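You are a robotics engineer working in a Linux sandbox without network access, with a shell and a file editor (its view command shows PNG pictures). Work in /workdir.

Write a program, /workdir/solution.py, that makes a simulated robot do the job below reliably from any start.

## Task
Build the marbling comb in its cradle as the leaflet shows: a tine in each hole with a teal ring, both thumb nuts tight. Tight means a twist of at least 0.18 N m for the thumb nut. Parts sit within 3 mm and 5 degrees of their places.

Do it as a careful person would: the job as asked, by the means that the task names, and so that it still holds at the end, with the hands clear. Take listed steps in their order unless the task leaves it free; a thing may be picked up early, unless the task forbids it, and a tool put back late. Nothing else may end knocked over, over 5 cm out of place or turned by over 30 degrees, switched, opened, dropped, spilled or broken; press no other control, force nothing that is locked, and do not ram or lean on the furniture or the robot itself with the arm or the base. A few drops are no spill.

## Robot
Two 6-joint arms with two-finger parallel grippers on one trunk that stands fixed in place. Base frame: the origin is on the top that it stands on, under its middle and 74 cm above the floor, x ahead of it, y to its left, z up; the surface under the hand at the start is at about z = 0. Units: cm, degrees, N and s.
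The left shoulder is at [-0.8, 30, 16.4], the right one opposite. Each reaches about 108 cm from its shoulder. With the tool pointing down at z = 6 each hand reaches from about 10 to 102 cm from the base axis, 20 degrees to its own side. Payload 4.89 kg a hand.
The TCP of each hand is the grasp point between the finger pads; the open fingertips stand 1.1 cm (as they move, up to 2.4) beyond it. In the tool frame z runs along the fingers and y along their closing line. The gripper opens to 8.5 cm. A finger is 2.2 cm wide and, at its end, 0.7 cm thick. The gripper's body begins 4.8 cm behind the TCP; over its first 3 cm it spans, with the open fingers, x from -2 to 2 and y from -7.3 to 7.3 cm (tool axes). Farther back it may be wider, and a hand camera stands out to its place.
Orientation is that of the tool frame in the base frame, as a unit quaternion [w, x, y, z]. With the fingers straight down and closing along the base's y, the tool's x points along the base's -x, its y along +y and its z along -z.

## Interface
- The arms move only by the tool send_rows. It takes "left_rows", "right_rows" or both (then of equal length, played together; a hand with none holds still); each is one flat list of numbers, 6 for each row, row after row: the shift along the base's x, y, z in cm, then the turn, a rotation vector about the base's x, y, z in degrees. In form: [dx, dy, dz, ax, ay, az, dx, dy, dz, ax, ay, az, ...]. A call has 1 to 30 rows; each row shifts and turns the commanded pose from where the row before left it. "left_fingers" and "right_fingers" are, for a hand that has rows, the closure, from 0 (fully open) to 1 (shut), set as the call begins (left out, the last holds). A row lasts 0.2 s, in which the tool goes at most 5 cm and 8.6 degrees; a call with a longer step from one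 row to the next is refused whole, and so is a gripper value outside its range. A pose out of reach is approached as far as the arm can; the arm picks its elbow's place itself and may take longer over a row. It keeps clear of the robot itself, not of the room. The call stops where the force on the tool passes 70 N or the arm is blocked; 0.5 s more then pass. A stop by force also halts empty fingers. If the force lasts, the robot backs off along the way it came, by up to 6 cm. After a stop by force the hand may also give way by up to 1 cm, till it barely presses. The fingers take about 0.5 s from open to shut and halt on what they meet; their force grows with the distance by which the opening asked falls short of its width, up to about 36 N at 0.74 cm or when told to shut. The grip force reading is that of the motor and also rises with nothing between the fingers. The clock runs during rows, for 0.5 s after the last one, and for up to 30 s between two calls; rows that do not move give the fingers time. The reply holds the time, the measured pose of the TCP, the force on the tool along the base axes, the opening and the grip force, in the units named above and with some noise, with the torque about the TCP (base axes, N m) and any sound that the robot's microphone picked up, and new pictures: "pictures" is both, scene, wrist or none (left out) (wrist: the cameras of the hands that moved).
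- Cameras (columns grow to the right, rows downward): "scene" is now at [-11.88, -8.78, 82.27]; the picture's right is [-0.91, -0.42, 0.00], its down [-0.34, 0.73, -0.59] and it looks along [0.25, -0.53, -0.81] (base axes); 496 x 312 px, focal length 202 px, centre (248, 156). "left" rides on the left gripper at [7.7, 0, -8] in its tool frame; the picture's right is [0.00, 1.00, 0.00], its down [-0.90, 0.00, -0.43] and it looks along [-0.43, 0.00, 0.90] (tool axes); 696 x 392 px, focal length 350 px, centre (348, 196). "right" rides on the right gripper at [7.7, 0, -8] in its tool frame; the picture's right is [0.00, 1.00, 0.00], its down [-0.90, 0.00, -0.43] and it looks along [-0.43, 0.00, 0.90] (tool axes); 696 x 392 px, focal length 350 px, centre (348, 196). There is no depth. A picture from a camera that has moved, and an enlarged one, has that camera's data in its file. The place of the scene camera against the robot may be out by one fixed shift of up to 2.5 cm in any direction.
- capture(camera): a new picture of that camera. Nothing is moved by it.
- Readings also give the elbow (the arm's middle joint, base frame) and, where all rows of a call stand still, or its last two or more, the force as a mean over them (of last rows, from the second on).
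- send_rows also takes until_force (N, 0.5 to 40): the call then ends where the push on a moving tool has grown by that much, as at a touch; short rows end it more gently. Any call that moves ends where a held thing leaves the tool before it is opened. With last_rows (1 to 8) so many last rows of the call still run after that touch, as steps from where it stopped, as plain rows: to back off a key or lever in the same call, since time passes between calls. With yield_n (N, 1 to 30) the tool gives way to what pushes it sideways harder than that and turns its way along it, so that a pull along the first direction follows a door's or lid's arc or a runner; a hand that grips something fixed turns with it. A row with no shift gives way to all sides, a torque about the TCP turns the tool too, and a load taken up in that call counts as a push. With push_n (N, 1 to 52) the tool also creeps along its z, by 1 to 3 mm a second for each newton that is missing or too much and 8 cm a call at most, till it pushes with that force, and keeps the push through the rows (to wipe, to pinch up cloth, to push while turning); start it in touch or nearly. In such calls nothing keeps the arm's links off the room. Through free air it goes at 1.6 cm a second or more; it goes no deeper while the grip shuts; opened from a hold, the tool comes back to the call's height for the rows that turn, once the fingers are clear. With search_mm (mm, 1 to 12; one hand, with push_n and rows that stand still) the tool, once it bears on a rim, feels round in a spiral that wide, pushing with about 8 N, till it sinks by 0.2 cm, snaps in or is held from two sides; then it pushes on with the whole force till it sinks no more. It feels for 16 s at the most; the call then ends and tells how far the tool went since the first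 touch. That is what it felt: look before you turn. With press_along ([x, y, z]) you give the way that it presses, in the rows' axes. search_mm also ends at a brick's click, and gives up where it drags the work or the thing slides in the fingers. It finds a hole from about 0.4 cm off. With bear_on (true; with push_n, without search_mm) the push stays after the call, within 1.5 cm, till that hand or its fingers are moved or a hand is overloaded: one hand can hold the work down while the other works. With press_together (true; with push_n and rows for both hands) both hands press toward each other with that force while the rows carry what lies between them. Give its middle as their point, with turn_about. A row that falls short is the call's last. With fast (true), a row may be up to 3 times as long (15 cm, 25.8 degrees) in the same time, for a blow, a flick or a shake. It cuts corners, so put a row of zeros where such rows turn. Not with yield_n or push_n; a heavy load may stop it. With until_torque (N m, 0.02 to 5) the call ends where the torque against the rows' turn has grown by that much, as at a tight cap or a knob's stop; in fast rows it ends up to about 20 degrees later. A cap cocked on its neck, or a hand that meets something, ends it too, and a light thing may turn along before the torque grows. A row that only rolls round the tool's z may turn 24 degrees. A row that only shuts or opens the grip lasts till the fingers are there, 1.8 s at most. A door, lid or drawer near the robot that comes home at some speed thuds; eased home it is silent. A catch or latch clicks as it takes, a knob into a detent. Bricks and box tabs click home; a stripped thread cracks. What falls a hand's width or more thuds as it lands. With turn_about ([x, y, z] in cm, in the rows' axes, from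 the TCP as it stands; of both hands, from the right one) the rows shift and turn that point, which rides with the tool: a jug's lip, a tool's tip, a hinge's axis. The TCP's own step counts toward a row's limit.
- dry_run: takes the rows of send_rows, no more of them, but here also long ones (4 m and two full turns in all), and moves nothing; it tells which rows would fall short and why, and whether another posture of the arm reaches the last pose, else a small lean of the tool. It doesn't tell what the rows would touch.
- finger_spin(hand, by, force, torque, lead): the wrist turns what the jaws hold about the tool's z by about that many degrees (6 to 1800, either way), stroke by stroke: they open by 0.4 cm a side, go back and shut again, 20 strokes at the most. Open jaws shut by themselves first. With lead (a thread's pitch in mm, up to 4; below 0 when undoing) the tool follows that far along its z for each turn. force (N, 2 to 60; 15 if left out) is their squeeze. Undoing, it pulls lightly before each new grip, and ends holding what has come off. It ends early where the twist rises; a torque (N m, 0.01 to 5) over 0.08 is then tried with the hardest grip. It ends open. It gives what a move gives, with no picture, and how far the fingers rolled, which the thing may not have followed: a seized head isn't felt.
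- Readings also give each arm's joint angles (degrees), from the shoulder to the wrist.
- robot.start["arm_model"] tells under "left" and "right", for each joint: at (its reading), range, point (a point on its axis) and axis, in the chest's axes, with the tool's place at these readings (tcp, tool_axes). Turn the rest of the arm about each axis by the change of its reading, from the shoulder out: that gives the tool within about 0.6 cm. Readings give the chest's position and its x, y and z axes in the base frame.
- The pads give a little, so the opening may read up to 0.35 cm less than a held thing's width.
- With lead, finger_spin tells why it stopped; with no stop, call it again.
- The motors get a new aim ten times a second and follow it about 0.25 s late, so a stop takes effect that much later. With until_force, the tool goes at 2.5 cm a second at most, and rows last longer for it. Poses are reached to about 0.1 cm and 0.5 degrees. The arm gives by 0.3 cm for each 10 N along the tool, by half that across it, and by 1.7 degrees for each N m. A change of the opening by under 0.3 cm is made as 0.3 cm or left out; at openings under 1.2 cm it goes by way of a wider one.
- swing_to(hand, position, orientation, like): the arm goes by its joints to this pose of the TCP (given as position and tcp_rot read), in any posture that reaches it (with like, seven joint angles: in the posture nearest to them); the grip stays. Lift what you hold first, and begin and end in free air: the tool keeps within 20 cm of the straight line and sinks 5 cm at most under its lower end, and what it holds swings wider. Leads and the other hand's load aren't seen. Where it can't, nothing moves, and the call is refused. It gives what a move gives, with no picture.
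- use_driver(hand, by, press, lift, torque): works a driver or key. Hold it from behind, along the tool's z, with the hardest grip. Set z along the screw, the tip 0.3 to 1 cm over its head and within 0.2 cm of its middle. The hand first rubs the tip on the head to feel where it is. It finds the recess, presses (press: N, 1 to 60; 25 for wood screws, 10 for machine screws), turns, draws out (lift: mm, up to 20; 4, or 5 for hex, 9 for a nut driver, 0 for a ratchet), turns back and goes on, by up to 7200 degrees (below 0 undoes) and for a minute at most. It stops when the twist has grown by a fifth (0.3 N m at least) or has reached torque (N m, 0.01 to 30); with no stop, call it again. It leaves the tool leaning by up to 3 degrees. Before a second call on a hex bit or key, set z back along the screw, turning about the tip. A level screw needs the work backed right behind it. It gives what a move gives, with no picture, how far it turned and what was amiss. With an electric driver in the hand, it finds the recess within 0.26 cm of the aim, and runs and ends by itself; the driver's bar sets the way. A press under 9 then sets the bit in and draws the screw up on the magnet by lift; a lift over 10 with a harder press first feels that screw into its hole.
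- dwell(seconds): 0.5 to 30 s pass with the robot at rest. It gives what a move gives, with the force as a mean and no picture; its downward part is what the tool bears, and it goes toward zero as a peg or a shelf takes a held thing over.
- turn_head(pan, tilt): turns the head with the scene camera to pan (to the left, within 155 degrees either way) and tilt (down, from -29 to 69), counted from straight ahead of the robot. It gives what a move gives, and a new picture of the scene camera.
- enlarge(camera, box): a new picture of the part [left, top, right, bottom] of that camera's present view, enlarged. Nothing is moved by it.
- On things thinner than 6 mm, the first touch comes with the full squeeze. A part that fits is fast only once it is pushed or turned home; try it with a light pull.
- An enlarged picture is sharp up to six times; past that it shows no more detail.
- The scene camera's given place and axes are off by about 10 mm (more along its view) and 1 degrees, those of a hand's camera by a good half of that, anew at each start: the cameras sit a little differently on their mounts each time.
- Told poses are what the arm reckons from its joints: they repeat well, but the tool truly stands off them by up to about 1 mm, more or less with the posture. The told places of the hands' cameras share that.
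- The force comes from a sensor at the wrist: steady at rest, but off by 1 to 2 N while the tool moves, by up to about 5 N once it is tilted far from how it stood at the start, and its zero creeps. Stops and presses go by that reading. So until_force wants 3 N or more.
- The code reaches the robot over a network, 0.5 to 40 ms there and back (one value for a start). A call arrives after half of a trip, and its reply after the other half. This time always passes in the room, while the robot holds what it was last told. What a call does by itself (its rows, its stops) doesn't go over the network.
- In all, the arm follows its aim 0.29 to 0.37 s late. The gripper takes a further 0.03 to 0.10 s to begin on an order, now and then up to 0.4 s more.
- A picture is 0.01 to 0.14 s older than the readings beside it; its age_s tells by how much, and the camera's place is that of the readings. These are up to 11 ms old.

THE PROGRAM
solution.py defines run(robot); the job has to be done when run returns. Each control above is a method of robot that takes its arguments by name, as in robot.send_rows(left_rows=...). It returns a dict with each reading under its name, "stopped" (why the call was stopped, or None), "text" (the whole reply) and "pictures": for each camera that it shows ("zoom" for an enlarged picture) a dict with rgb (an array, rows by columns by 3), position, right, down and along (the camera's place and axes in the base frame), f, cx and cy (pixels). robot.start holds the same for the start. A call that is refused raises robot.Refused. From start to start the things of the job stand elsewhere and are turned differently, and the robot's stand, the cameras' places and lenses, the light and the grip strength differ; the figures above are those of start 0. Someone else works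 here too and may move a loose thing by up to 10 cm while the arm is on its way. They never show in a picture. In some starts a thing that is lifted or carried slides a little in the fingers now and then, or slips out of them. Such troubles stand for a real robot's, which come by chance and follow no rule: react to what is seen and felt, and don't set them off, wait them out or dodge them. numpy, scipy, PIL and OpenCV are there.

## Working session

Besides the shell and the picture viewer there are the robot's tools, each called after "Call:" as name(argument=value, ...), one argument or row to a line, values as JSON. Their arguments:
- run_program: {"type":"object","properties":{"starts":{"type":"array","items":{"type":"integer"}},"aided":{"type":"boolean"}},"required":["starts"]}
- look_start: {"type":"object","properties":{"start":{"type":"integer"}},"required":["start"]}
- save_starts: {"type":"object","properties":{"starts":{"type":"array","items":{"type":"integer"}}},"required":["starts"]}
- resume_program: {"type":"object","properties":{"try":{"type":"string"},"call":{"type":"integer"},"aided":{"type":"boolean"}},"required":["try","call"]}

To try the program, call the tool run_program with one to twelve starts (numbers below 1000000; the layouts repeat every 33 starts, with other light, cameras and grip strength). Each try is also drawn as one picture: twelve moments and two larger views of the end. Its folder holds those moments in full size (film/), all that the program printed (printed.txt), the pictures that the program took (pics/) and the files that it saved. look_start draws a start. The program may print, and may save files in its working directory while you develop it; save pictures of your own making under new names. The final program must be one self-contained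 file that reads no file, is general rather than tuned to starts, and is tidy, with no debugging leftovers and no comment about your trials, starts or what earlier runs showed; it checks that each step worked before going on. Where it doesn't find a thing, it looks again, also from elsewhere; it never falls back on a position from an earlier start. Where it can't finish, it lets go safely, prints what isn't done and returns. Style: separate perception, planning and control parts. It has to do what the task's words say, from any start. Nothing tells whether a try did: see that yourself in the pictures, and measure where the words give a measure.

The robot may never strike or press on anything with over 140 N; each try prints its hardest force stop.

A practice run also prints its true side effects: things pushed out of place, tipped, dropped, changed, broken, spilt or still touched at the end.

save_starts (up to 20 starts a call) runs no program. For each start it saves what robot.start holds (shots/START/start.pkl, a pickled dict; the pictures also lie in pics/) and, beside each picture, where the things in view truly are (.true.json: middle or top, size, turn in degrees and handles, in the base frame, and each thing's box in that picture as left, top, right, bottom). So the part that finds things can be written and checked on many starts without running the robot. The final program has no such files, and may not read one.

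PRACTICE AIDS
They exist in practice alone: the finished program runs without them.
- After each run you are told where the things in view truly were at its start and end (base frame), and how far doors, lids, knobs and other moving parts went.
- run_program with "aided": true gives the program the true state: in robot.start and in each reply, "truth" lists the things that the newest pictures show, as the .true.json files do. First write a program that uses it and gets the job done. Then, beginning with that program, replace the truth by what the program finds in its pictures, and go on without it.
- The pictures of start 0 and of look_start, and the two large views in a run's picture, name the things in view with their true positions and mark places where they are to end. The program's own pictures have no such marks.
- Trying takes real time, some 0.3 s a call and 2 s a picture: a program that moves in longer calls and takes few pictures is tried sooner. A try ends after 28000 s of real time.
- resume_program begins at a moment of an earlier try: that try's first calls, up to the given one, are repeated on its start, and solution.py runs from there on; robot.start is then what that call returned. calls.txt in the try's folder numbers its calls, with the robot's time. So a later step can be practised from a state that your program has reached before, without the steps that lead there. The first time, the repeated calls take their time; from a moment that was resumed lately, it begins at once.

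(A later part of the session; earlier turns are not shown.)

```bash
cd /workdir/dev; cat parts/70_job*
```

```text
# =============================================================================
# Job
# =============================================================================

TABLE = dots(np.arange(-8, 81, 4), np.arange(-108, 109, 4), 0)  # where things are looked for
PROBES = 0.16 * np.array([(0, 0), (1, 0), (-1, 0), (0, 1), (0, -1), (2, 0), (-2, 0), (1, 1), (-1, -1), (1, -1), (-1, 1),
                          (3, 0), (-3, 0)])  # where a part is offered, in turn: along the pads and across them
RUN_DOWN = NUT_DOWN + 0.4 * PITCH  # so far a nut turns freely
SNUG_TWIST, TIGHT_TWIST = 0.14, 0.18  # a nut that takes the one has met the bar; a tight one bears the other either way
WANTED_TWIST, LEAST_TWIST = 0.35, 0.22  # a nut is turned up to the one; the other has to do if the fingers slip
RIDING = 0.09  # so far the jaws are forced open as the pads ride over the corners of a nut that stands fast


class Mover:
    """Brings the arms to postures, one at a time, by planned routes that the robot has confirmed."""

    def __init__(self, body, planner):
        self.body, self.planner = body, planner

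    def go(self, rig, joints, then=()):
        """Tells whether there was a way to the posture, and on through the further poses."""
        route = self.planner.route(rig, joints)
        if route is None or not self.body.can_follow(rig.side, route, then):
            print("   no way", route is None, self.body.state["text"][:250] if route is not None else joints.round())
            return False
        self.planner.passed[rig.side] = np.concatenate([self.planner.passed[rig.side], route])
        self.body.travel(rig.side, route)
        return True

    def empty(self, side):
        return Rig(side, self.body.opening(side))

    def park(self, side):
        rest = self.planner.rest.get(side)
        return rest is None or swing(self.body.joints(side), rest) < 3 or self.go(self.empty(side), rest)

    def prepare(self, side, opening=None):
        """Gets the other arm out of this one's way, and sets this one's fingers."""
        if not (self.park(OTHER[side]) or self.park(side) and self.park(OTHER[side])):
            raise Failure(f"the {OTHER[side]} arm finds no way to its rest")
        if opening:
            self.body.open_to(side, opening)

    def look_at(self, points, distance, weights=None, sides=SIDES, unlike=()):
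        weights = np.ones(len(points)) if weights is None else weights
        for farther in (1.0, 1.35, 1.8):
            for side, joints in self.planner.viewpoints(sides, points, weights, farther * distance, unlike)[:12]:
                self.prepare(side)
                if self.go(self.empty(side), joints):
                    return self.body.look(side)
        raise Failure("no camera can be brought to the place")


class Scout:
    """Finds the things and keeps the world true to the pictures."""

    def __init__(self, body, world, mover):
        self.body, self.world, self.mover = body, world, mover
        self.examined = None  # the thing that a search has just found

    def likely_places(self):
        """Weights for the table's points: high before the hands, low far from them."""
        middle = np.mean([self.body.robot.start[side + "_position"] for side in SIDES], 0) * [0, 1, 0] + [28, 0, 0]
        weights = np.exp(-norm((TABLE - middle) / [32, 48, 1]) ** 4) + 0.02 * np.exp(-norm(TABLE - middle) / 60)
        return weights * np.all([norm(TABLE - arm.foot) > 9 for arm in ARMS.values()], 0)

    def survey(self):
        """Looks about till every part is found; then finds the cameras' mounts from closer looks."""
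        stock, weights, followed = Stock(), self.likely_places(), []
        views = [self.body.look(side) for side in SIDES]
        for _ in range(16):
            for view in views:
                stock.add(view)
                self.world.things = stock.things()
                weights[view.sees(TABLE, self.world.boxes()) & (norm(TABLE - origin(view.pose)) < 75)] *= 0.15
            if len(self.world.things) == sum(WANTED.values()):
                break
            for box in self.world.boxes():
                weights[box.distance(TABLE) < 1] = 0
            hints = [hint for hint in stock.hints() if all(norm(hint[0] - done) > 3 for done in followed)]
            if hints and len(stock.views) > 3 + 2 * len(followed):
                followed.append(hints[0][0])
                views = [self.mover.look_at(hints[0], 42)]
            else:
                views = [self.mover.look_at(TABLE, 50, weights)]
        else:
            raise Failure("not all parts were found")
        stock.calibrate(self.body.mounts)
        self.mover.planner.choose_rests()
        for side in sorted(SIDES, key=lambda side: side != views[-1].side):
            self.calibrate(stock, side)
        self.world.bare = stock.bare_table()
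        for holder in self.world.all(HOLDER):
            self.world.things += [Thing(TINE, seat.local, holder) for seat in holder_seats(holder)]

    def calibrate(self, stock, side):
        things = [thing for thing in self.world.things if thing.kind.period == 180]
        points = [carry(thing.pose, oblong(*2 * thing.kind.boxes[0].half[:2], 2)) for thing in things]
        weights = np.repeat([3.0 if thing.kind is SPINE else 1.0 for thing in things], 4)
        views = []
        while len(views) < 5:
            views.append(self.mover.look_at(np.concatenate(points), 30, weights, [side], views))
            stock.add(views[-1])
            self.world.things = stock.things()
            doubt = stock.calibrate(self.body.mounts)[side]
            print("   mount", side, self.body.mounts[side].round(2), round(doubt, 3))
            if len(views) > 1 and doubt < 0.05:
                return

    def others(self, thing):
        return self.world.boxes(but=[thing])

    def confirm(self, thing, view):
        """Fits a thing that stands loose anew, and fails if it is no longer about there."""
        before, found = thing.pose, refit(view, thing.kind, thing.pose, self.others(thing))
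        if found is None and thing is self.examined:
            return
        if found is None:
            self.world.lose(thing, thing.middle())
        else:
            thing.put(found)
        if found is None or not same_place(thing.kind, before, found, 1.0):
            raise Moved(f"the {thing.kind.name} is not where it was")

    def as_seen(self, views, seat, guess, boxes=()):
        """The seat's pose by these pictures of its base, which takes out their camera's own small errors."""
        if seat.base is None:
            return guess
        base = fit(views, seat.base.kind, guess @ inverse(seat.local), 0.3, NEARLY_KNOWN,
                   self.others(seat.base) + list(boxes), seat.local @ shift(z=seat.depth))
        print("   base", round(base.shown, 2), round(base.in_view, 2), step_between(guess, base.pose @ seat.local).round(2))
        return base.pose @ seat.local if base.shown > 0.5 else guess

    def sits(self, part, view):
        """Whether the picture shows the part where the world has it."""
        pose = self.as_seen([view], Seat(part.base, part.local), part.pose)
        if part.base is None:
            found = refit(view, part.kind, pose, self.others(part)) if part.kind.steady(pose) else None
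            print("   lies", found is not None and step_between(pose, found).round(2))
            part.put(pose if found is None else found)
            return found is not None
        if part.kind is TINE:
            return shows_tine(view, pose, self.others(part))
        found = fit([view], part.kind, pose, 0.5, ANY_WAY * (1 if part.kind.period else 0.2), self.others(part))
        ends = [(x * part.kind.size * 0.8, 0, 0) for x in (-1, 1)] if part.kind.period else [(0, 0, 0.7)]
        off = carry(found.pose, ends) - carry(pose, ends)
        print("   seated", round(found.shown, 2), round(found.in_view, 2), step_between(pose, found.pose).round(2), off.round(2).ravel())
        return found.shown > 0.55 and norm(off).max() < 0.75 and np.abs(off[:, 2]).max() < 0.4

    def inspect(self, parts):
        """Those of the parts that do not show in their seats, from any of three sides."""
        points, views = np.concatenate([carry(part.pose, part.kind.solids[0].corners) for part in parts]), []
        while parts and len(views) < 3:
            views.append(self.mover.look_at(points, 26, unlike=views))
            parts = [part for part in parts if not self.sits(part, views[-1])]
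        return parts

    def read_rings(self, spine):
        points, views = carry(spine.pose, vec(*np.transpose(HOLES), SPINE_TOP)), []
        while len(views) < 4:
            views.append(self.mover.look_at(points, 24, unlike=views))
            found = fit(views[-1:], SPINE, spine.pose, 0.4, NEARLY_KNOWN, self.others(spine))
            if holes := ringed_holes(views[-1], Thing(SPINE, found.pose)):
                return holes
        raise Failure("the rings could not be read")

    def find(self, part, seats, near):
        """Finds a part whose place is in doubt: near that point, in one of the seats or else lying about."""
        self.world.lose(part, near)
        for supposed in [Thing(part.kind, seat.local, seat.base) for seat in seats
                         if seat.base and norm((origin(seat.pose) - near)[:2]) < 6]:
            points = carry(supposed.pose, part.kind.solids[0].corners)
            with self.world.supposing(added=[supposed]):
                sits = self.sits(supposed, self.mover.look_at(points, 24))
            if sits:
                self.world.place(part, supposed.base, supposed.local)
                break
        self.search()

    def search(self):
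        """Finds the lost things again."""
        for thing, near in list(self.world.lost.items()):
            with self.world.supposing(without=[other for other in self.world.things if other.base is thing]):
                pose = self.hunt(thing.kind, near)
            self.world.place(thing, None, pose)
            self.examined = thing

    def hunt(self, kind, near):
        """Looks round that point and then farther off; the weaker a lead, the later it is followed."""
        cells, boxes = near * [1, 1, 0] + dots(*[np.arange(-45, 46, 2.5)] * 2, 0.6), self.world.boxes()
        gaps = [box.distance(cells) for box in boxes] + [norm(cells - arm.foot) - 7 for arm in ARMS.values()]
        cells = cells[np.min(gaps, 0) > 0.3]
        weights, views, pool, refuted = np.exp(-norm((cells - near)[:, :2]) / 9), [], [], []
        for least in np.linspace(0.72, 0.35, 20):
            views = views[-1:] + [self.mover.look_at(cells, 30 + kind.size, weights, unlike=views[-1:])]
            weights[views[-1].sees(cells, boxes) & (norm(cells - origin(views[-1].pose)) < 48 + kind.size)] *= 0.2
            pool += [(score - norm(kind.middle(guess) - near) / 200, guess)
                     for guess, score in leads(views[-1], kind, self.world.things)]
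            for score, guess in sorted(pool, key=lambda lead: -lead[0]):
                if score > least and all(norm(kind.middle(guess) - place) > 2 for place in refuted):
                    print("   lead", kind.middle(guess).round(1), round(score, 2))
                    if (pose := self.examine(kind, guess)) is not None:
                        return pose
                    refuted.append(kind.middle(guess))
        raise Failure(f"the {kind.name} was not found again")

    def examine(self, kind, guess):
        """The pose of a thing that lies about there, if close pictures from two or three sides show one."""
        views, close_ups = [], []
        while len(views) < 3:
            points = kind.corners(guess)[::5]
            try:
                views.append(self.mover.look_at(points, 21 + kind.size / 2, unlike=views))
            except Failure:
                return None
            close_ups.append(self.body.magnify(views[-1].side, views[-1], np.concatenate([points - 1, points + 1])))
            if len(views) > 1 and (pose := locate(views, close_ups, kind, guess, self.world.boxes())) is not None:
                print("   located", kind.middle(pose).round(2), round(tilt_of(pose), 1))
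                return None if all(in_conflict(kind, pose, view, self.world.things) for view in views) else pose
            again = [lead for lead in leads(views[-1], kind, self.world.things)
                     if norm(kind.middle(lead[0]) - kind.middle(guess)) < 2 + kind.size / 3]
            if not again and len(views) > 1:
                return None
            guess = max(again, key=lambda lead: lead[1], default=[guess])[0]
        return None


class Carrier:
    """Takes parts and puts them in their seats."""

    def __init__(self, body, world, planner, mover, scout):
        self.body, self.world, self.planner, self.mover, self.scout = body, world, planner, mover, scout

    def bring(self, part, seat):
        """Gets the part into the seat, by way of a stop-over if need be."""
        patience = STOP_OVER_COST
        for _ in range(8):
            if self.world.occupant(seat) is part:
                return
            self.clear_way(part)
            if self.carry(part, self.planner.options(part, seat, patience)):
                patience = np.inf
        raise Failure(f"the {part.kind.name} could not be put in its place")

    def clear_way(self, part):
        """Makes room for a hand at the part: loose things are moved aside, or a tine is drawn into the open."""
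        for _ in range(5):
            if self.planner.can_take(part, part.kind.holds):
                return
            for thing in self.planner.blockers(part):
                if moves := self.planner.stop_overs(thing, [Seat(None, thing.pose)]):
                    self.carry(thing, moves)
                    break
            else:
                if not (part.kind is TINE and part.base is None and self.drag(part)):
                    return

    def drag(self, tine):
        """Tells whether a hand could get to the tine; it is then looked for anew."""
        body = self.body
        for drag in self.planner.drags(tine)[:12]:
            side, end = drag.side, shift(*drag.way) @ drag.tool
            self.mover.prepare(side)
            body.set_fingers(side, 0)
            if self.mover.go(self.mover.empty(side), ARMS[side].joints(drag.tool @ shift(z=-STAND_OFF)),
                             [drag.tool, end, end @ shift(z=-STAND_OFF)]):
                break
        else:
            return False
        print(f"{body.state['time']:.0f} drag", side, round(drag.cost, 1), tine.middle().round(1), drag.way.round(1), round(tilt_of(drag.tool)))
        self.planner.dragged.append(drag)
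        try:
            if not body.glide(side, drag.tool, 0.3, until_force=5):
                body.settle(side, drag.tool, 0.1)
                body.lower(side, shift(z=-1.0) @ drag.tool, 0.6, 3.0)
            body.glide(side, shift(*drag.way) @ body.pose(side), 0.08, until_force=14)
        except Dropped:  # it was only ever under the fingers
< truncated lines 278-373 >
...he fingers missed the {kind.name}")
        rig.held = inverse(body.pose(side)) @ pose
        self.world.lose(part, part.middle())
        body.glide(side, shift(z=lift_for(part)) @ body.pose(side), 0.25)

    def sight(self, rig, seat=None, seat_pose=None):
        """Looks where the part sits in the fingers; given a seat, also gives where that is."""
        body, side, kind = self.body, rig.side, rig.kind
        if not body.holds(side, rig.hold):
            raise Dropped(f"the {kind.name} slipped from the {side} hand")
        if not rig.hold.usual:
            return seat_pose
        views, tool = [body.look(side)], body.pose(side)
        if not kind.period:
            points = [kind.corners(tool @ rig.held)] + ([carry(seat_pose, circle(1.2, seat.depth))] if seat else [])
            views.append(body.magnify(side, views[0], np.concatenate(points)))
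        found = fit_held(views[-1], kind, tool, rig.held)
        print("   held", round(found.shown, 2), round(found.in_view, 2), (step_between(rig.held, inverse(tool) @ found.pose)).round(2))
        if found.shown > 0.5:
            rig.held = inverse(tool) @ found.pose
        return self.scout.as_seen(views, seat, seat_pose, Thing(kind, tool @ rig.held).boxes()) if seat else seat_pose

    def hover(self, rig, seat):
        """Brings the held part over its seat; gives its turn and fall there, and the seat's pose as seen."""
        arm = ARMS[rig.side]
        for turned, fall in self.planner.puts(rig, seat)[:8]:
            down = shift(z=fall) @ seat.pose @ turned
            over = shift(z=seat.depth + HOVER) @ down
            beside = [shift(z=4) @ over @ shift(y=y) for y in (6, -6) if rig.kind.period and seat.base]
            beside.sort(key=lambda pose: -self.planner.room(rig, arm.joints(pose @ inverse(rig.held)))[0])
            for first in beside + [over]:
                tools = np.array([first, over, down]) @ inverse(rig.held)
                joints = arm.joints(tools[0])
                if (self.planner.room(rig, joints) >= CLOSE).all() and self.mover.go(rig, joints, tools[1:]):
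                    return turned, fall, self.sight(rig, seat, seat.pose)
        raise Failure(f"the {rig.kind.name} cannot be brought over its place")

    def put(self, part, rig, seat):
        """Lowers the held part into the seat; if it meets an edge, it is offered again a little to the side."""
        body, side, kind = self.body, rig.side, rig.kind
        self.sight(rig)
        turned, fall, target = self.hover(rig, seat)
        entry = seat.depth - fall
        for along, across in PROBES if seat.depth else PROBES[:1]:
            closing = unit(body.pose(side)[:3, 1] * [1, 1, 0])
            probe = shift(*(along * np.cross(closing, UP) + across * closing + fall * UP))
            for _ in range(3):
                tool = probe @ target @ turned @ inverse(rig.held)
                body.settle(side, shift(z=entry + 1.5) @ tool)
                target = self.sight(rig, None if kind.period else seat, target)
                tool, before = probe @ target @ turned @ inverse(rig.held), tool
                if norm(origin(tool @ rig.held) - origin(before @ rig.held)) < 0.15:
                    break
            body.settle(side, shift(z=entry + 1.5) @ tool)
            press = 0.0 if fall else 0.15
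            short = body.lower(side, shift(z=-press) @ tool, entry + press, kind.touch) - press
            print("   lowered", along, across, round(short, 2), body.wrench(side)[0])
            if short < (max(0.3, entry / 2, entry - 1.2) if seat.depth else 1.2):
                break
            body.glide(side, shift(z=1.5) @ body.pose(side), 0.3)
        else:
            raise Failure(f"the {kind.name} does not go into its place")
        if kind is TINE and not seat.base:  # it rolls at the least push, so it is to come to rest between the pads
            body.set_fingers(side, rig.hold.width + 0.45)
            body.call("dwell", seconds=1.5)
        self.world.place(part, seat.base, seat.local @ turned if kind.period else seat.local)


class Tightener:
    """Screws the nuts down in strokes, turning the hand about the stud."""

    def __init__(self, body, world, planner, mover):
        self.body, self.world, self.planner, self.mover = body, world, planner, mover
        self.failed = []  # strokes that did not work out

    def strokes(self, seat):
        """The best ways to turn the nut on that stud; those that begin like one that has failed come last."""
        def failures(stroke):
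            return sum(failed.side == stroke.side and norm(step_between(failed.grip, stroke.grip)[3:]) < 15
                       for failed in self.failed)

        return sorted(self.planner.strokes(seat)[:16], key=failures)

    def approach(self, nut, stroke):
        self.mover.prepare(stroke.side, NUT.holds[0].opening)
        angles = stroke.arc * np.array([4, 3, 2, 1, 0, 2, 4, 5, 6, 7, 8]) / 8
        tools = shift(*origin(nut.pose)) @ turn(z=-angles) @ stroke.grip
        stand_off = ARMS[stroke.side].joints(tools[0] @ shift(z=-STAND_OFF))
        return self.mover.go(self.mover.empty(stroke.side), stand_off, tools)

    @contextmanager
    def at(self, seat):
        """Brings a hand to the nut on that stud, and takes it away again afterwards."""
        body, nut = self.body, self.world.occupant(seat)
        stroke = next((stroke for stroke in self.strokes(seat) if self.approach(nut, stroke)), None)
        if stroke is None:
            raise Failure("no hand can turn the nut")
        side = stroke.side
        print(f"{body.state['time']:.0f} screw", side, stroke.arc, round(stroke.cost, 1))
        view = body.magnify(side, body.look(side), carry(nut.pose, circle(2.0, 0.7)))
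        found = fit([view], NUT, nut.pose, 0.3, NEARLY_KNOWN, self.world.boxes(but=[nut]))
        print("   nut", round(found.shown, 2), step_between(nut.pose, found.pose).round(2))
        crank = Crank(body, stroke, nut, origin(found.pose if found.shown > 0.6 else nut.pose)[:2])
        try:
            if body.glide(side, crank.tool(crank.angle), 0.3, until_force=8):
                raise Failure("the fingers met something on their way to the nut")
            yield crank
        except Failure:
            self.failed.append(stroke)
            raise
        finally:
            crank.let_go()
            middle = shift(z=max(body.pose(side)[2, 3] - crank.tool(0)[2, 3], 0)) @ crank.tool(stroke.arc / 2)
            body.glide(side, middle)
            body.glide(side, middle @ shift(z=-STAND_OFF), 0.3)

    @staticmethod
    def spin(crank):
        """Spins the nut down to just over the bar, in whole strokes."""
        while (left := FACE * np.round((crank.nut.local[2, 3] - RUN_DOWN) / PITCH * 360 / FACE)) > 0:
            crank.take_hold()
            crank.turn_to(min(crank.arc, left))

    @staticmethod
    def wind(crank, wanted):
        """Turns the nut on till it takes that twist, or till the pads ride over its corners twice running."""
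        twists, slips = [0.0, 0.0], 0
        for _ in range(int(6 * 360 / crank.short_arc)):
            crank.take_hold()
            first, openings = len(twists), [crank.opening()]
            for twist in crank.steps(crank.short_arc, STEP):
                twists.append(twist)
                openings.append(crank.opening())
                if np.mean(twists[-3:]) >= wanted:
                    print("   wound", np.round(twists[first:], 2), openings)
                    return
            print("   steps", np.round(twists[first:], 2), openings)
            slips = slips + 1 if np.ptp(openings) > RIDING and max(twists[first:]) >= LEAST_TWIST else 0
            if slips == 2:
                return
        raise Failure("the nut does not get tight")

    @staticmethod
    def unwind(crank, angle):
        for _ in range(round(angle / crank.short_arc)):
            crank.take_hold(crank.short_arc)
            crank.turn_to(0)

    @staticmethod
    def holds(crank):
        """Whether the nut resists being undone; one that is only jammed on a tipped bar does not."""
        crank.take_hold(crank.short_arc)
        twists, openings = [0.0], [crank.opening()]
        for twist in crank.steps(0, 0.6 * STEP):
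            twists.append(twist)
            openings.append(crank.opening())
            if -np.mean(twists[-2:]) >= TIGHT_TWIST or openings[-1] - min(openings) > RIDING:
                print("   holds", np.round(twists, 2), openings)
                return True
        print("   holds not", np.round(twists, 2), openings)
        return False

    def run_down(self, seat):
        with self.at(seat) as crank:
            self.spin(crank)

    def touch_down(self, seat):
        """Leaves the nut just short of pressing on the bar."""
        with self.at(seat) as crank:
            self.spin(crank)
            crank.tare()
            self.wind(crank, SNUG_TWIST)
            self.unwind(crank, FACE)

    def tighten(self, seat):
        """Tells whether the nut, turned as far as it goes, also holds."""
        with self.at(seat) as crank:
            self.spin(crank)
            crank.tare()
            self.wind(crank, WANTED_TWIST)
            holds = self.holds(crank)
            self.wind(crank, WANTED_TWIST)
            return holds

    def slacken(self, seat, angle):
        with self.at(seat) as crank:
            self.unwind(crank, angle)


class Job:
    def __init__(self, robot):
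        self.body, self.world = Body(robot), World()
        self.planner = Planner(self.body, self.world)
        self.mover = Mover(self.body, self.planner)
        self.scout = Scout(self.body, self.world, self.mover)
        self.carrier = Carrier(self.body, self.world, self.planner, self.mover, self.scout)
        self.tightener = Tightener(self.body, self.world, self.planner, self.mover)
        self.holes = self.jammed = None

    @property
    def spine(self):
        return self.world.all(SPINE)[0]

    def fetch_far_parts(self):
        """The comb will stand in the way of an arm's shoulder; parts out of reach by then are fetched first."""
        cradle = self.world.all(CRADLE)[0]
        spine = Thing(SPINE, spine_seat(cradle).local, cradle)
        bar = Thing(BAR, bar_seat(spine).local, spine)
        nuts = [Thing(NUT, seat.local, spine) for seat in nut_seats(spine)]
        for part in self.world.all(BAR):
            self.fetch(part, [bar_seat(spine)], [spine])
        for part in self.world.all(NUT):
            self.fetch(part, nut_seats(spine), [spine, bar], nuts)
        for part in self.world.all(TINE):
            self.fetch(part, tine_seats(spine, [HOLES[0], HOLES[-1]]), [spine])

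    def fetch(self, part, seats, built, its_like=()):
        """Sees to it that the part can be taken to the seats, once those parts and its like are built in."""
        fetched = False
        for _ in range(6):
            with self.world.supposing_built([*built, *its_like]), self.world.supposing(without=self.world.all(TINE)):
                if self.planner.can_take(part) and (fetched or self.planner.in_reach(part.middle())):
                    return
            self.carrier.clear_way(part)
            moves = self.planner.stop_overs(part, seats, built) or self.planner.rescues(part, seats, built)
            if not moves:
                return
            fetched = self.carrier.carry(part, moves)

    def fill(self, seats, kind):
        """Puts a part of that kind into each of the spine's seats that is empty."""
        while empty := [seat for seat in seats if not self.world.occupant(seat)]:
            loose = [part for part in self.world.all(kind) if part.base is not self.spine]
            self.carrier.bring(*self.planner.pairs(loose, empty)[0])

    def seat_spine(self):
        self.carrier.bring(self.spine, spine_seat(self.world.all(CRADLE)[0]))

    def set_tines(self):
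        self.holes = self.holes or self.scout.read_rings(self.spine)
        seats = tine_seats(self.spine, self.holes)
        if len(seats) > len(self.world.all(TINE)):
            raise Failure("there are more rings than tines")
        self.fill(seats, TINE)
        if astray := self.scout.inspect([self.world.occupant(seat) for seat in seats]):
            self.world.lose(astray[0], astray[0].middle())
            raise Failure("a tine was not in its hole")

    def lay_bar(self):
        self.carrier.bring(self.world.all(BAR)[0], bar_seat(self.spine))

    def studs(self):
        """The nuts' seats, first the one at which a hand has the least room."""
        return sorted(nut_seats(self.spine),
                      key=lambda seat: -min([stroke.cost for stroke in self.planner.strokes(seat)], default=0))

    def start_nuts(self):
        """The easy nut goes down to just over the bar, so that the other one cannot tip it."""
        studs = self.studs()
        self.fill(studs, NUT)
        self.tightener.run_down(studs[1])

    def tighten_nuts(self):
        """One nut only touches down till the other is tight, so that the bar stays level.

        A nut that has jammed on a tipped bar is undone along with the other one, and then leads.
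        """
        first, second = sorted(self.studs(), key=lambda seat: self.world.occupant(seat) is not self.jammed)
        if self.jammed:
            self.tightener.slacken(first, 360)
            self.tightener.slacken(second, 90)
            self.jammed = None
        self.tightener.touch_down(first)
        if loose := [seat for seat in (second, first) if not self.tightener.tighten(seat)]:
            self.jammed = self.world.occupant(loose[0])
            raise Failure("a nut does not hold")
        if astray := self.scout.inspect(self.world.all(BAR) + self.world.all(NUT)):
            raise Failure(f"a {astray[0].kind.name} does not show in its place")

    def steps(self):
        return {"find the parts": self.scout.survey, "fetch the far parts": self.fetch_far_parts,
                "seat the spine": self.seat_spine, "set the tines": self.set_tines, "lay the handle bar": self.lay_bar,
                "start the nuts": self.start_nuts, "tighten the nuts": self.tighten_nuts}

    def succeeds(self, step):
        for _ in range(4):
            try:
                self.scout.search()
                step()
                return True
            except Failure as failure:
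                print(f"A step failed, as {failure}.")
        return False

    def clear_hands(self):
        for side in SIDES * 2:
            try:
                self.mover.park(side)
            except Failure as failure:
                print(f"The {side} arm is not at rest, as {failure}.")


def run(robot):
    job = Job(robot)
    left = job.steps()
    for name, step in job.steps().items():
        if not job.succeeds(step):
            break
        del left[name]
    job.clear_hands()
    print(f"Not done: {', '.join(left)}." if left else "The comb is built and both nuts are tight.")
```

```bash
cd /workdir/dev; sed -n 275,378p parts/70_job.py
```

```text
                body.lower(side, shift(z=-1.0) @ drag.tool, 0.6, 3.0)
            body.glide(side, shift(*drag.way) @ body.pose(side), 0.08, until_force=14)
        except Dropped:  # it was only ever under the fingers
            pass
        body.glide(side, shift(z=0.5) @ body.pose(side) @ shift(z=-STAND_OFF), 0.3)
        self.mover.prepare(side, TINE.holds[0].opening)
        self.scout.find(tine, [], tine.middle() + drag.way / 2)
        return True

    def carry(self, part, moves):
        """Makes the first of the moves that the robot can make, and tells whether it went as planned.

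        If not, the part is left lying and the world knows where.
        """
        for move in moves:
            if self.approach(part, move):
                break
            self.planner.failed.append((part, move))
        else:
            raise Failure(f"no hand can carry the {part.kind.name}")
        print(f"{self.body.state['time']:.0f} carry", part.kind.name, move.side, part.kind.holds.index(move.hold), round(move.cost, 1), origin(part.pose).round(1), origin(move.seat.pose).round(1))
        rig, source = Rig(move.side, move.hold.width, move.hold), Seat(part.base, part.local)
        try:
            self.take(part, rig, move.grip)
            self.put(part, rig, move.seat)
            self.let_go(rig)
        except Failure as failure:
            print(f"Trying again, as {failure}.")
            if not isinstance(failure, (Dropped, Moved)):
                self.planner.failed.append((part, move))
            self.recover(part, rig, [move.seat, source])
            return False
        if not self.scout.sits(part, self.body.look(rig.side)):
            self.scout.find(part, [Seat(part.base, part.local)], part.middle())
        return True

    def recover(self, part, rig, seats):
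        """Empties the hand and finds the part, which may have fallen into one of the seats."""
        if self.body.holds(rig.side, rig.hold):
            self.put_away(part, rig)
        near = origin(self.body.pose(rig.side))
        self.let_go(rig)
        if part in self.world.things:
            self.scout.search()
            seats, near = [Seat(part.base, part.local)], part.middle()
        self.scout.find(part, seats, near)

    def put_away(self, part, rig):
        """Sets the held part down in a free place on the table, lying at rest or else as it was taken."""
        near = origin(self.body.pose(rig.side))
        seats = self.planner.table_seats(part, near) + self.planner.table_seats(part, near, [rig.hold.lie])
        for seat in islice((seat for seat in seats if self.planner.puts(rig, seat)), 4):
            try:
                return self.put(part, rig, seat)
            except Dropped:
                return
            except Failure as failure:
                print(f"Trying elsewhere, as {failure}.")
        tool = self.body.pose(rig.side)
        self.body.glide(rig.side, shift(z=-tool[2, 3]) @ tool, 0.1, until_force=5)

    def let_go(self, rig):
        self.body.set_fingers(rig.side, rig.hold.opening)
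        self.body.glide(rig.side, self.body.pose(rig.side) @ shift(z=-STAND_OFF), 0.3)

    def approach(self, part, move):
        """Goes to the stand-off over the part, if the robot confirms both ends of the move."""
        side, seat, arm = move.side, move.seat, ARMS[move.side]
        self.mover.prepare(side, move.hold.opening)
        with self.world.supposing(without=[part]):
            places = self.planner.puts(Rig(side, move.hold.width, move.hold, inverse(move.grip)), seat)[:2]
        for tool in [shift(z=fall) @ seat.pose @ turned @ move.grip for turned, fall in places]:
            route = self.planner.route(self.mover.empty(side), arm.joints(shift(z=seat.depth + HOVER) @ tool))
            if route is not None and self.body.can_follow(side, route, [tool, tool @ shift(z=-STAND_OFF)]):
                tool = part.pose @ move.grip
                return self.mover.go(self.mover.empty(side), arm.joints(tool @ shift(z=-STAND_OFF)),
                                     [tool, shift(z=lift_for(part)) @ tool])
            print("   put not confirmed", route is None, self.body.state["text"][:250])
        return False

    def take(self, part, rig, grip):
        body, side, kind = self.body, rig.side, part.kind
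        for back in (5.0, 0.0):
            view = body.look(side)
            self.scout.confirm(part.base or part, view)
            pose = self.scout.as_seen([view], Seat(part.base, part.local), part.pose)
            if kind is TINE and part.base and shows_tine(view, pose, self.scout.others(part)) is False:
                raise Failure("the tine did not show in its holder")
            tool = pose @ grip
            touched = body.glide(side, tool @ shift(z=-back), 0.3, **({} if back else {"until_force": 7}))
            if touched and norm(origin(body.pose(side)) - origin(tool)) > 0.3:
                raise Failure(f"the fingers met something on their way to the {kind.name}")
        self.scout.examined = None
        body.settle(side, shift(z=0.12) @ body.pose(side) if touched else tool)
        if rig.hold.low:
            body.lower(side, shift(z=-0.6) @ tool, 0.0, 3.0)
        body.set_fingers(side, 0)
        if not body.holds(side, rig.hold):
            raise Failure(f"the fingers missed the {kind.name}")
        rig.held = inverse(body.pose(side)) @ pose
        self.world.lose(part, part.middle())
        body.glide(side, shift(z=lift_for(part)) @ body.pose(side), 0.25)

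    def sight(self, rig, seat=None, seat_pose=None):
```

```bash
cd /workdir/dev; sed -n 1,260p parts/50_planning.py
```

```text
# =============================================================================
# Planning
# =============================================================================

# Room is told in four figures: what the robot's own limits leave, the gap from the arm to the things,
# the gap from the held part to the things, and the height of hand and part over the travel floor.
CLOSE = np.array([0.0, 0.12, -np.inf, -np.inf])
TRAVEL = np.array([1.5, 2.0, 2.0, 0.0])
AMPLE = 6.0  # more room than this is not told apart
LOW_FLOOR, HIGH_FLOOR = 7.0, 29.0  # over the job's loose things, and over whatever else may stand about
SWING = np.array([1.0, 1.0, 0.7, 0.5, 0.45, 0.25])  # about how far the hand goes for a degree of each joint
TUCKED = np.array([[0, -15, 100, 85, 90, 0], [0, -40, 110, 70, 90, 0]], float)
CORNER_LEANS, CORNER_BITE = np.array([24.0, 34, 44]), 0.52  # and how far under a lying head's middle the pads reach
HOVER = 2.0  # a held part is aimed from this far over its seat
STAND_OFF = 9.0  # the empty hand comes and goes along its own axis, and looks from this far back
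STOP_OVER_COST = 8.0
LANDINGS = flat(0, np.array([-0.3, 0.3]), np.array([5, -5]))  # how far off a part may come to lie on the table
MIDDLE = np.array([34.0, 0.0, 0.0])  # where both arms reach with ease
DRAG, DRAG_LEANS = 4.5, (0, 30, 45, 60, 70)  # how far a tine is drawn along under the fingertips, and how they lean
STEP = 7.5  # a nut is turned by whole numbers of this angle
STROKES = (30, 37.5, FACE, 2 * FACE, 3 * FACE, 4 * FACE)  # whole faces keep the pads flat on the nut


@dataclass
class Rig:
    """An arm as it is to move: its opening, its hold on a part, and that part's pose in the tool frame."""

    side: str
    opening: float
    hold: Hold = None
    held: np.ndarray = None

    @property
    def kind(self):
        return self.hold.kind


@dataclass
class Move:
    """One carry: which hand takes the part, how (the tool's pose in the part's frame), and where to."""

    cost: float
    side: str
    hold: Hold
    grip: np.ndarray
    seat: Seat


@dataclass
class Drag:
    """The shut fingers of a hand bear on a tine at that pose of the tool, and go that way."""

    cost: float
    side: str
    tool: np.ndarray
    way: np.ndarray


@dataclass
class Stroke:
    """How a nut is turned: which hand, its pose from the nut's foot at the stroke's start, and how far it turns."""

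    cost: float
    side: str
    grip: np.ndarray
    arc: float


@cache
def grips(hold, to_carry=True):
    """The tool's poses, in a part's frame, that make this hold, and what each costs.

    A round part is carried to its seat only so that the camera sees past it, the bar rather so that
    the camera sees one of its holes.  A tine can also be held by the very corner of the pads, which
    leaves the fingers clear of the table as it lies.
    """
    kind = hold.kind
    leans = [lean for lean in hold.leans if lean > -15 or kind.period or not (hold.usual and to_carry)]
    lean, offset, aside, yaw = grid(leans, hold.offsets, hold.asides, (0,) if hold.usual else (0, 180))
    slant, low_corner = np.radians(np.abs(lean)), np.interp(np.abs(lean), [0, 20, 45], [1.1, 0.6, 0.3])
    tips = shift(np.sign(lean) * (1.1 * np.cos(slant) - low_corner), 0, hold.lowest + 1.1 * np.sin(slant))
    poses = inverse(hold.lie) @ flat(offset, aside, yaw) @ tips @ tool_axes(0, lean)
    costs = (lean / np.where((lean < 0) & hold.usual, 16, 25)) ** 2 + 0.3 * np.abs(offset) + 5 * np.abs(aside)
    if kind is TINE and hold.usual:
        slant = np.radians(90 - LYING_TILT - CORNER_LEANS)
        tips = shift(1.1 - CORNER_BITE / 2 / np.sin(slant), 0, CORNER_BITE / 2 / np.cos(slant))
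        poses = np.concatenate([poses, shift(z=HEAD) @ tool_axes(0, CORNER_LEANS) @ tips])
        costs = np.concatenate([costs, 2 + ((CORNER_LEANS - 34) / 20) ** 2])
    poses = poses @ shift(z=-finger_reach(hold.width))
    if kind is BAR and hold.usual:
        _, y, z = carry(inverse(poses @ CAMERA), [(-STUD_X - 0.5, 0, BAR_TOP)])[:, 0].T
        costs += 2.5 * (-y > 0.53 * z)
    centres, radii = hand_shape(hold.opening)[4:].moved(poses).spheres()
    clear = np.min([box.distance(centres) - radii for box in kind.boxes], (0, 2)) > 0.2
    return poses[clear], costs[clear]


def turns(kind):
    """The turns about its upright that leave a part as it is."""
    return turn(z=np.arange(0, 360, kind.period or 15))


def swing(start, end):
    return norm((end - start) * SWING)


class Planner:
    """Chooses postures and routes from what is known of the robot and the table."""

    def __init__(self, body, world):
        self.body, self.world, self.rest, self.known = body, world, {}, {}
        self.failed = []  # parts, and moves that did not work out with them
        self.dragged = []  # drags that were made; one that is like them is less likely to help
        self.passed = {side: np.empty((0, 6)) for side in SIDES}  # postures that each arm came by; they may lead back

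    def idle(self, side):
        """The posture of the other arm while this one works."""
        return self.rest.get(OTHER[side], self.body.joints(OTHER[side]))

    def room(self, rig, joints, idle=None):
        """The four figures of room for each posture; idle is the other arm's posture, if not the present one."""
        joints = np.asarray(joints, float)
        room = np.full(joints.shape[:-1] + (4,), -np.inf)
        arm, other = ARMS[rig.side], OTHER[rig.side]
        able = arm.slack(np.nan_to_num(joints)) > -1
        if not able.any():
            return room
        joints, idle = joints[able], self.body.joints(other) if idle is None else idle
        tool, links = arm.pose(joints), arm.links(joints)
        idle_tool, idle_opening = ARMS[other].pose(idle), self.body.opening(other)
        hand = hand_keep_out(rig.opening).moved(tool)
        beside = HEAD_COLUMN + ARMS[other].links(idle)
        rest_of_robot = beside + hand_keep_out(idle_opening).moved(idle_tool)
        limits = [arm.slack(joints), (hand + links[arm.WRIST]).gaps(links[arm.ROOT]).min(-1) - KEEP_OUT,
                  (hand + links[arm.MOVING]).gaps(rest_of_robot).min(-1) - KEEP_OUT]
        hand = hand_shape(rig.opening).moved(tool)
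        limits.append(10 * (self.gap(links[arm.SHOULDERS]) - 0.15))
        arm_gap = np.minimum(self.gap(hand), self.gap(links[arm.OUTER]) - 0.8)
        load_gap, height = np.full(len(joints), AMPLE), self.height(hand)
        if rig.hold:
            load = rig.kind.rods.moved(tool @ np.broadcast_to(rig.held, able.shape + (4, 4))[able])
            robot = links[arm.ROOT] + beside + hand_shape(idle_opening).moved(idle_tool)
            limits.append(2 * (load.gaps(robot).min(-1) - 0.3))
            load_gap, height = self.gap(load), np.minimum(height, self.height(load))
        room[able] = np.stack([np.min(limits, 0), arm_gap, load_gap, height], -1)
        return room

    def gap(self, rods):
        """The least gap from the rods to the table and the things on it."""
        centres, radii = rods.spheres()
        gaps = np.minimum(centres[..., 2] - radii, AMPLE)
        for thing in self.world.things:
            near = norm(centres - thing.middle()) < radii + 1.3 * thing.kind.size + AMPLE
            points, sizes = centres[near], np.broadcast_to(radii, near.shape)[near]
            if len(points):
                gaps[near] = np.min([gaps[near]] + [box.distance(points) - sizes for box in thing.boxes()], 0)
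        return gaps.min(-1)

    def height(self, rods):
        """How far the rods stay over the travel floor, which is low only round the job's things."""
        ends, radii = np.concatenate([rods.a, rods.b], -2), np.tile(rods.radius, 2)
        away = np.full(ends.shape[:-1], np.inf)
        for thing in self.world.things if self.rest else ():
            if thing.kind is not LEAFLET:
                away = np.minimum(away, norm((ends - thing.middle())[..., :2]) - thing.kind.size)
        return (ends[..., 2] - radii - np.interp(away, [16, 30], [LOW_FLOOR, HIGH_FLOOR])).min(-1)

    # ---- routes ----

    def route(self, rig, goal):
        """Postures that lead from the present one to the goal in straight legs of the joints, or None."""
        arm = ARMS[rig.side]
        ends = np.stack([self.body.joints(rig.side), goal])
        ends_room = np.nan_to_num(self.room(rig, ends), neginf=-20)

        def passable(joints):
            easing = ends_room - 0.1 + 0.12 * swing(joints[:, None], ends)[..., None]
            return (self.room(rig, joints) >= np.minimum(easing.min(1), TRAVEL)).all(-1)

        def leg_is_free(start, end):
            return passable(np.linspace(start, end, int(swing(start, end) / 1.5) + 3)[1:-1]).all()

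        if leg_is_free(*ends):
            return [goal]
        line = arm.pose(np.linspace(*ends, 5))
        outward = unit((origin(line) - arm.foot) * [1, 1, 0])
        stops = [arm.joints(shift(*(out * outward + up * UP).T) @ line)
                 for out, up in ((0, 4), (0, 10), (0, 22), (7, 4), (12, 12), (-10, 10), (-20, 22))]
        headings = np.concatenate([ends[:, 0], np.arange(ends[:, 0].min() - 30, ends[:, 0].max() + 31, 30)])
        heading, posture, roll = grid(headings, range(len(TUCKED)), ends[:, 5])
        stops.append(TUCKED[posture] + np.outer(heading, np.eye(6)[0]) + np.outer(roll, np.eye(6)[5]))
        stops = np.concatenate(stops + [self.passed[rig.side][-6:]])
        stops = np.concatenate([ends, stops[(self.room(rig, stops) >= TRAVEL).all(-1)]])
        lengths, checked = swing(stops[:, None], stops) + 8, set()
        lengths[0, 1] = 0
        for _ in range(250):
            before, way = dijkstra(lengths, indices=0, return_predecessors=True)[1], [1]
            if before[1] < 0:
                break
            while way[0]:
                way.insert(0, before[way[0]])
            for leg in zip(way, way[1:]):
                if leg not in checked and not leg_is_free(*stops[list(leg)]):
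                    lengths[leg] = 0
                    break
                checked.add(leg)
            else:
                return list(stops[way[1:]])
        return None

    def choose_rests(self):
        """For each arm, the folded posture in which it is least in the other one's way."""
        places = np.concatenate([carry(self.world.all(CRADLE)[0].pose, dots([-10, -5, 0, 5, 10], [0], 12))]
                                + [[thing.middle() + 6 * UP] for thing in self.world.things if thing.kind.holds])
        place, yaw, lean = grid(range(len(places)), np.arange(0, 360, 45), (0, 25))
        chosen = {}
        for side, arm in ARMS.items():
            working = ARMS[OTHER[side]]
            joints = working.joints(shift(*places[place].T) @ tool_axes(yaw, lean))
            joints = joints[working.slack(np.nan_to_num(joints)) > 0]
            busy = working.links(joints)[arm.MOVING] + hand_keep_out(4).moved(working.pose(joints))
            rests = TUCKED[0] + np.outer(np.arange(-165, 166, 15), np.eye(6)[0])
            room = self.room(Rig(side, FULL_OPENING), rests, TUCKED[0] - [90, 0, 0, 0, 0, 0])
            rests = rests[(room >= TRAVEL).all(-1)]
            gaps = [np.minimum(busy.gaps(arm.links(rest) + hand_keep_out(4).moved(arm.pose(rest))).min(-1), 6).sum()
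                    for rest in rests]
            chosen[side] = rests[np.argmax(np.array(gaps) / max(len(joints), 1) - 0.0005 * np.abs(rests[:, 0]))]
        self.rest = chosen

    def sweep(self, side):
        """The headings between which the arm's shoulder can turn from its rest without meeting a thing."""
        arm, headings = ARMS[side], np.arange(-180.0, 181, 2)
        links = arm.links(TUCKED[0] + np.outer(headings, np.eye(6)[0]))
        barred, rest = headings[self.gap(links[arm.SHOULDERS]) < 0.3], self.rest[side][0]
        return barred[barred < rest].max(initial=-180) - 3, barred[barred > rest].min(initial=180) + 3

    # ---- viewpoints ----

    def viewpoints(self, sides, points, weights, distance, unlike=()):
        """Hands and postures whose camera sees the most of the weighted points, the best first.

        Postures in which the camera stands or is turned as in one of the unlike views count less.
        """
        aims, left = [], weights.copy()
        while len(aims) < 10 and left.max() > 0.05 * weights.max():
            aims.append(points[left.argmax()])
            left[norm(points - aims[-1]) < 0.3 * distance] = 0
        aims.append(np.average(points, axis=0, weights=weights))
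        aim, yaw, slope = grid(range(len(aims)), np.arange(0, 360, 30), (0, 18, 36))
        axes = (tool_axes(yaw, slope - 25.5) @ CAMERA)[:, :3, :3]
        tools = frame(axes, np.array(aims)[aim] - distance * axes[:, :, 2]) @ inverse(CAMERA)
        screens, choices = [box for thing in self.world.things for box in thing.boxes()
                            if thing.kind is LEAFLET or box.distance(points).min() > 0.1], []
        for side in sides:
            arm, other, idle = ARMS[side], ARMS[OTHER[side]], self.idle(side)
            rig, joints = Rig(side, self.body.opening(side)), arm.joints(tools)
            low, high = self.sweep(side) if self.rest else (-180, 180)
            fine = ((self.room(rig, joints, idle) >= TRAVEL + [0.5, 0.5, 0, 0]).all(-1)
                    & (joints[:, 0] > low) & (joints[:, 0] < high))
            joints, poses = joints[fine], tools[fine]
```

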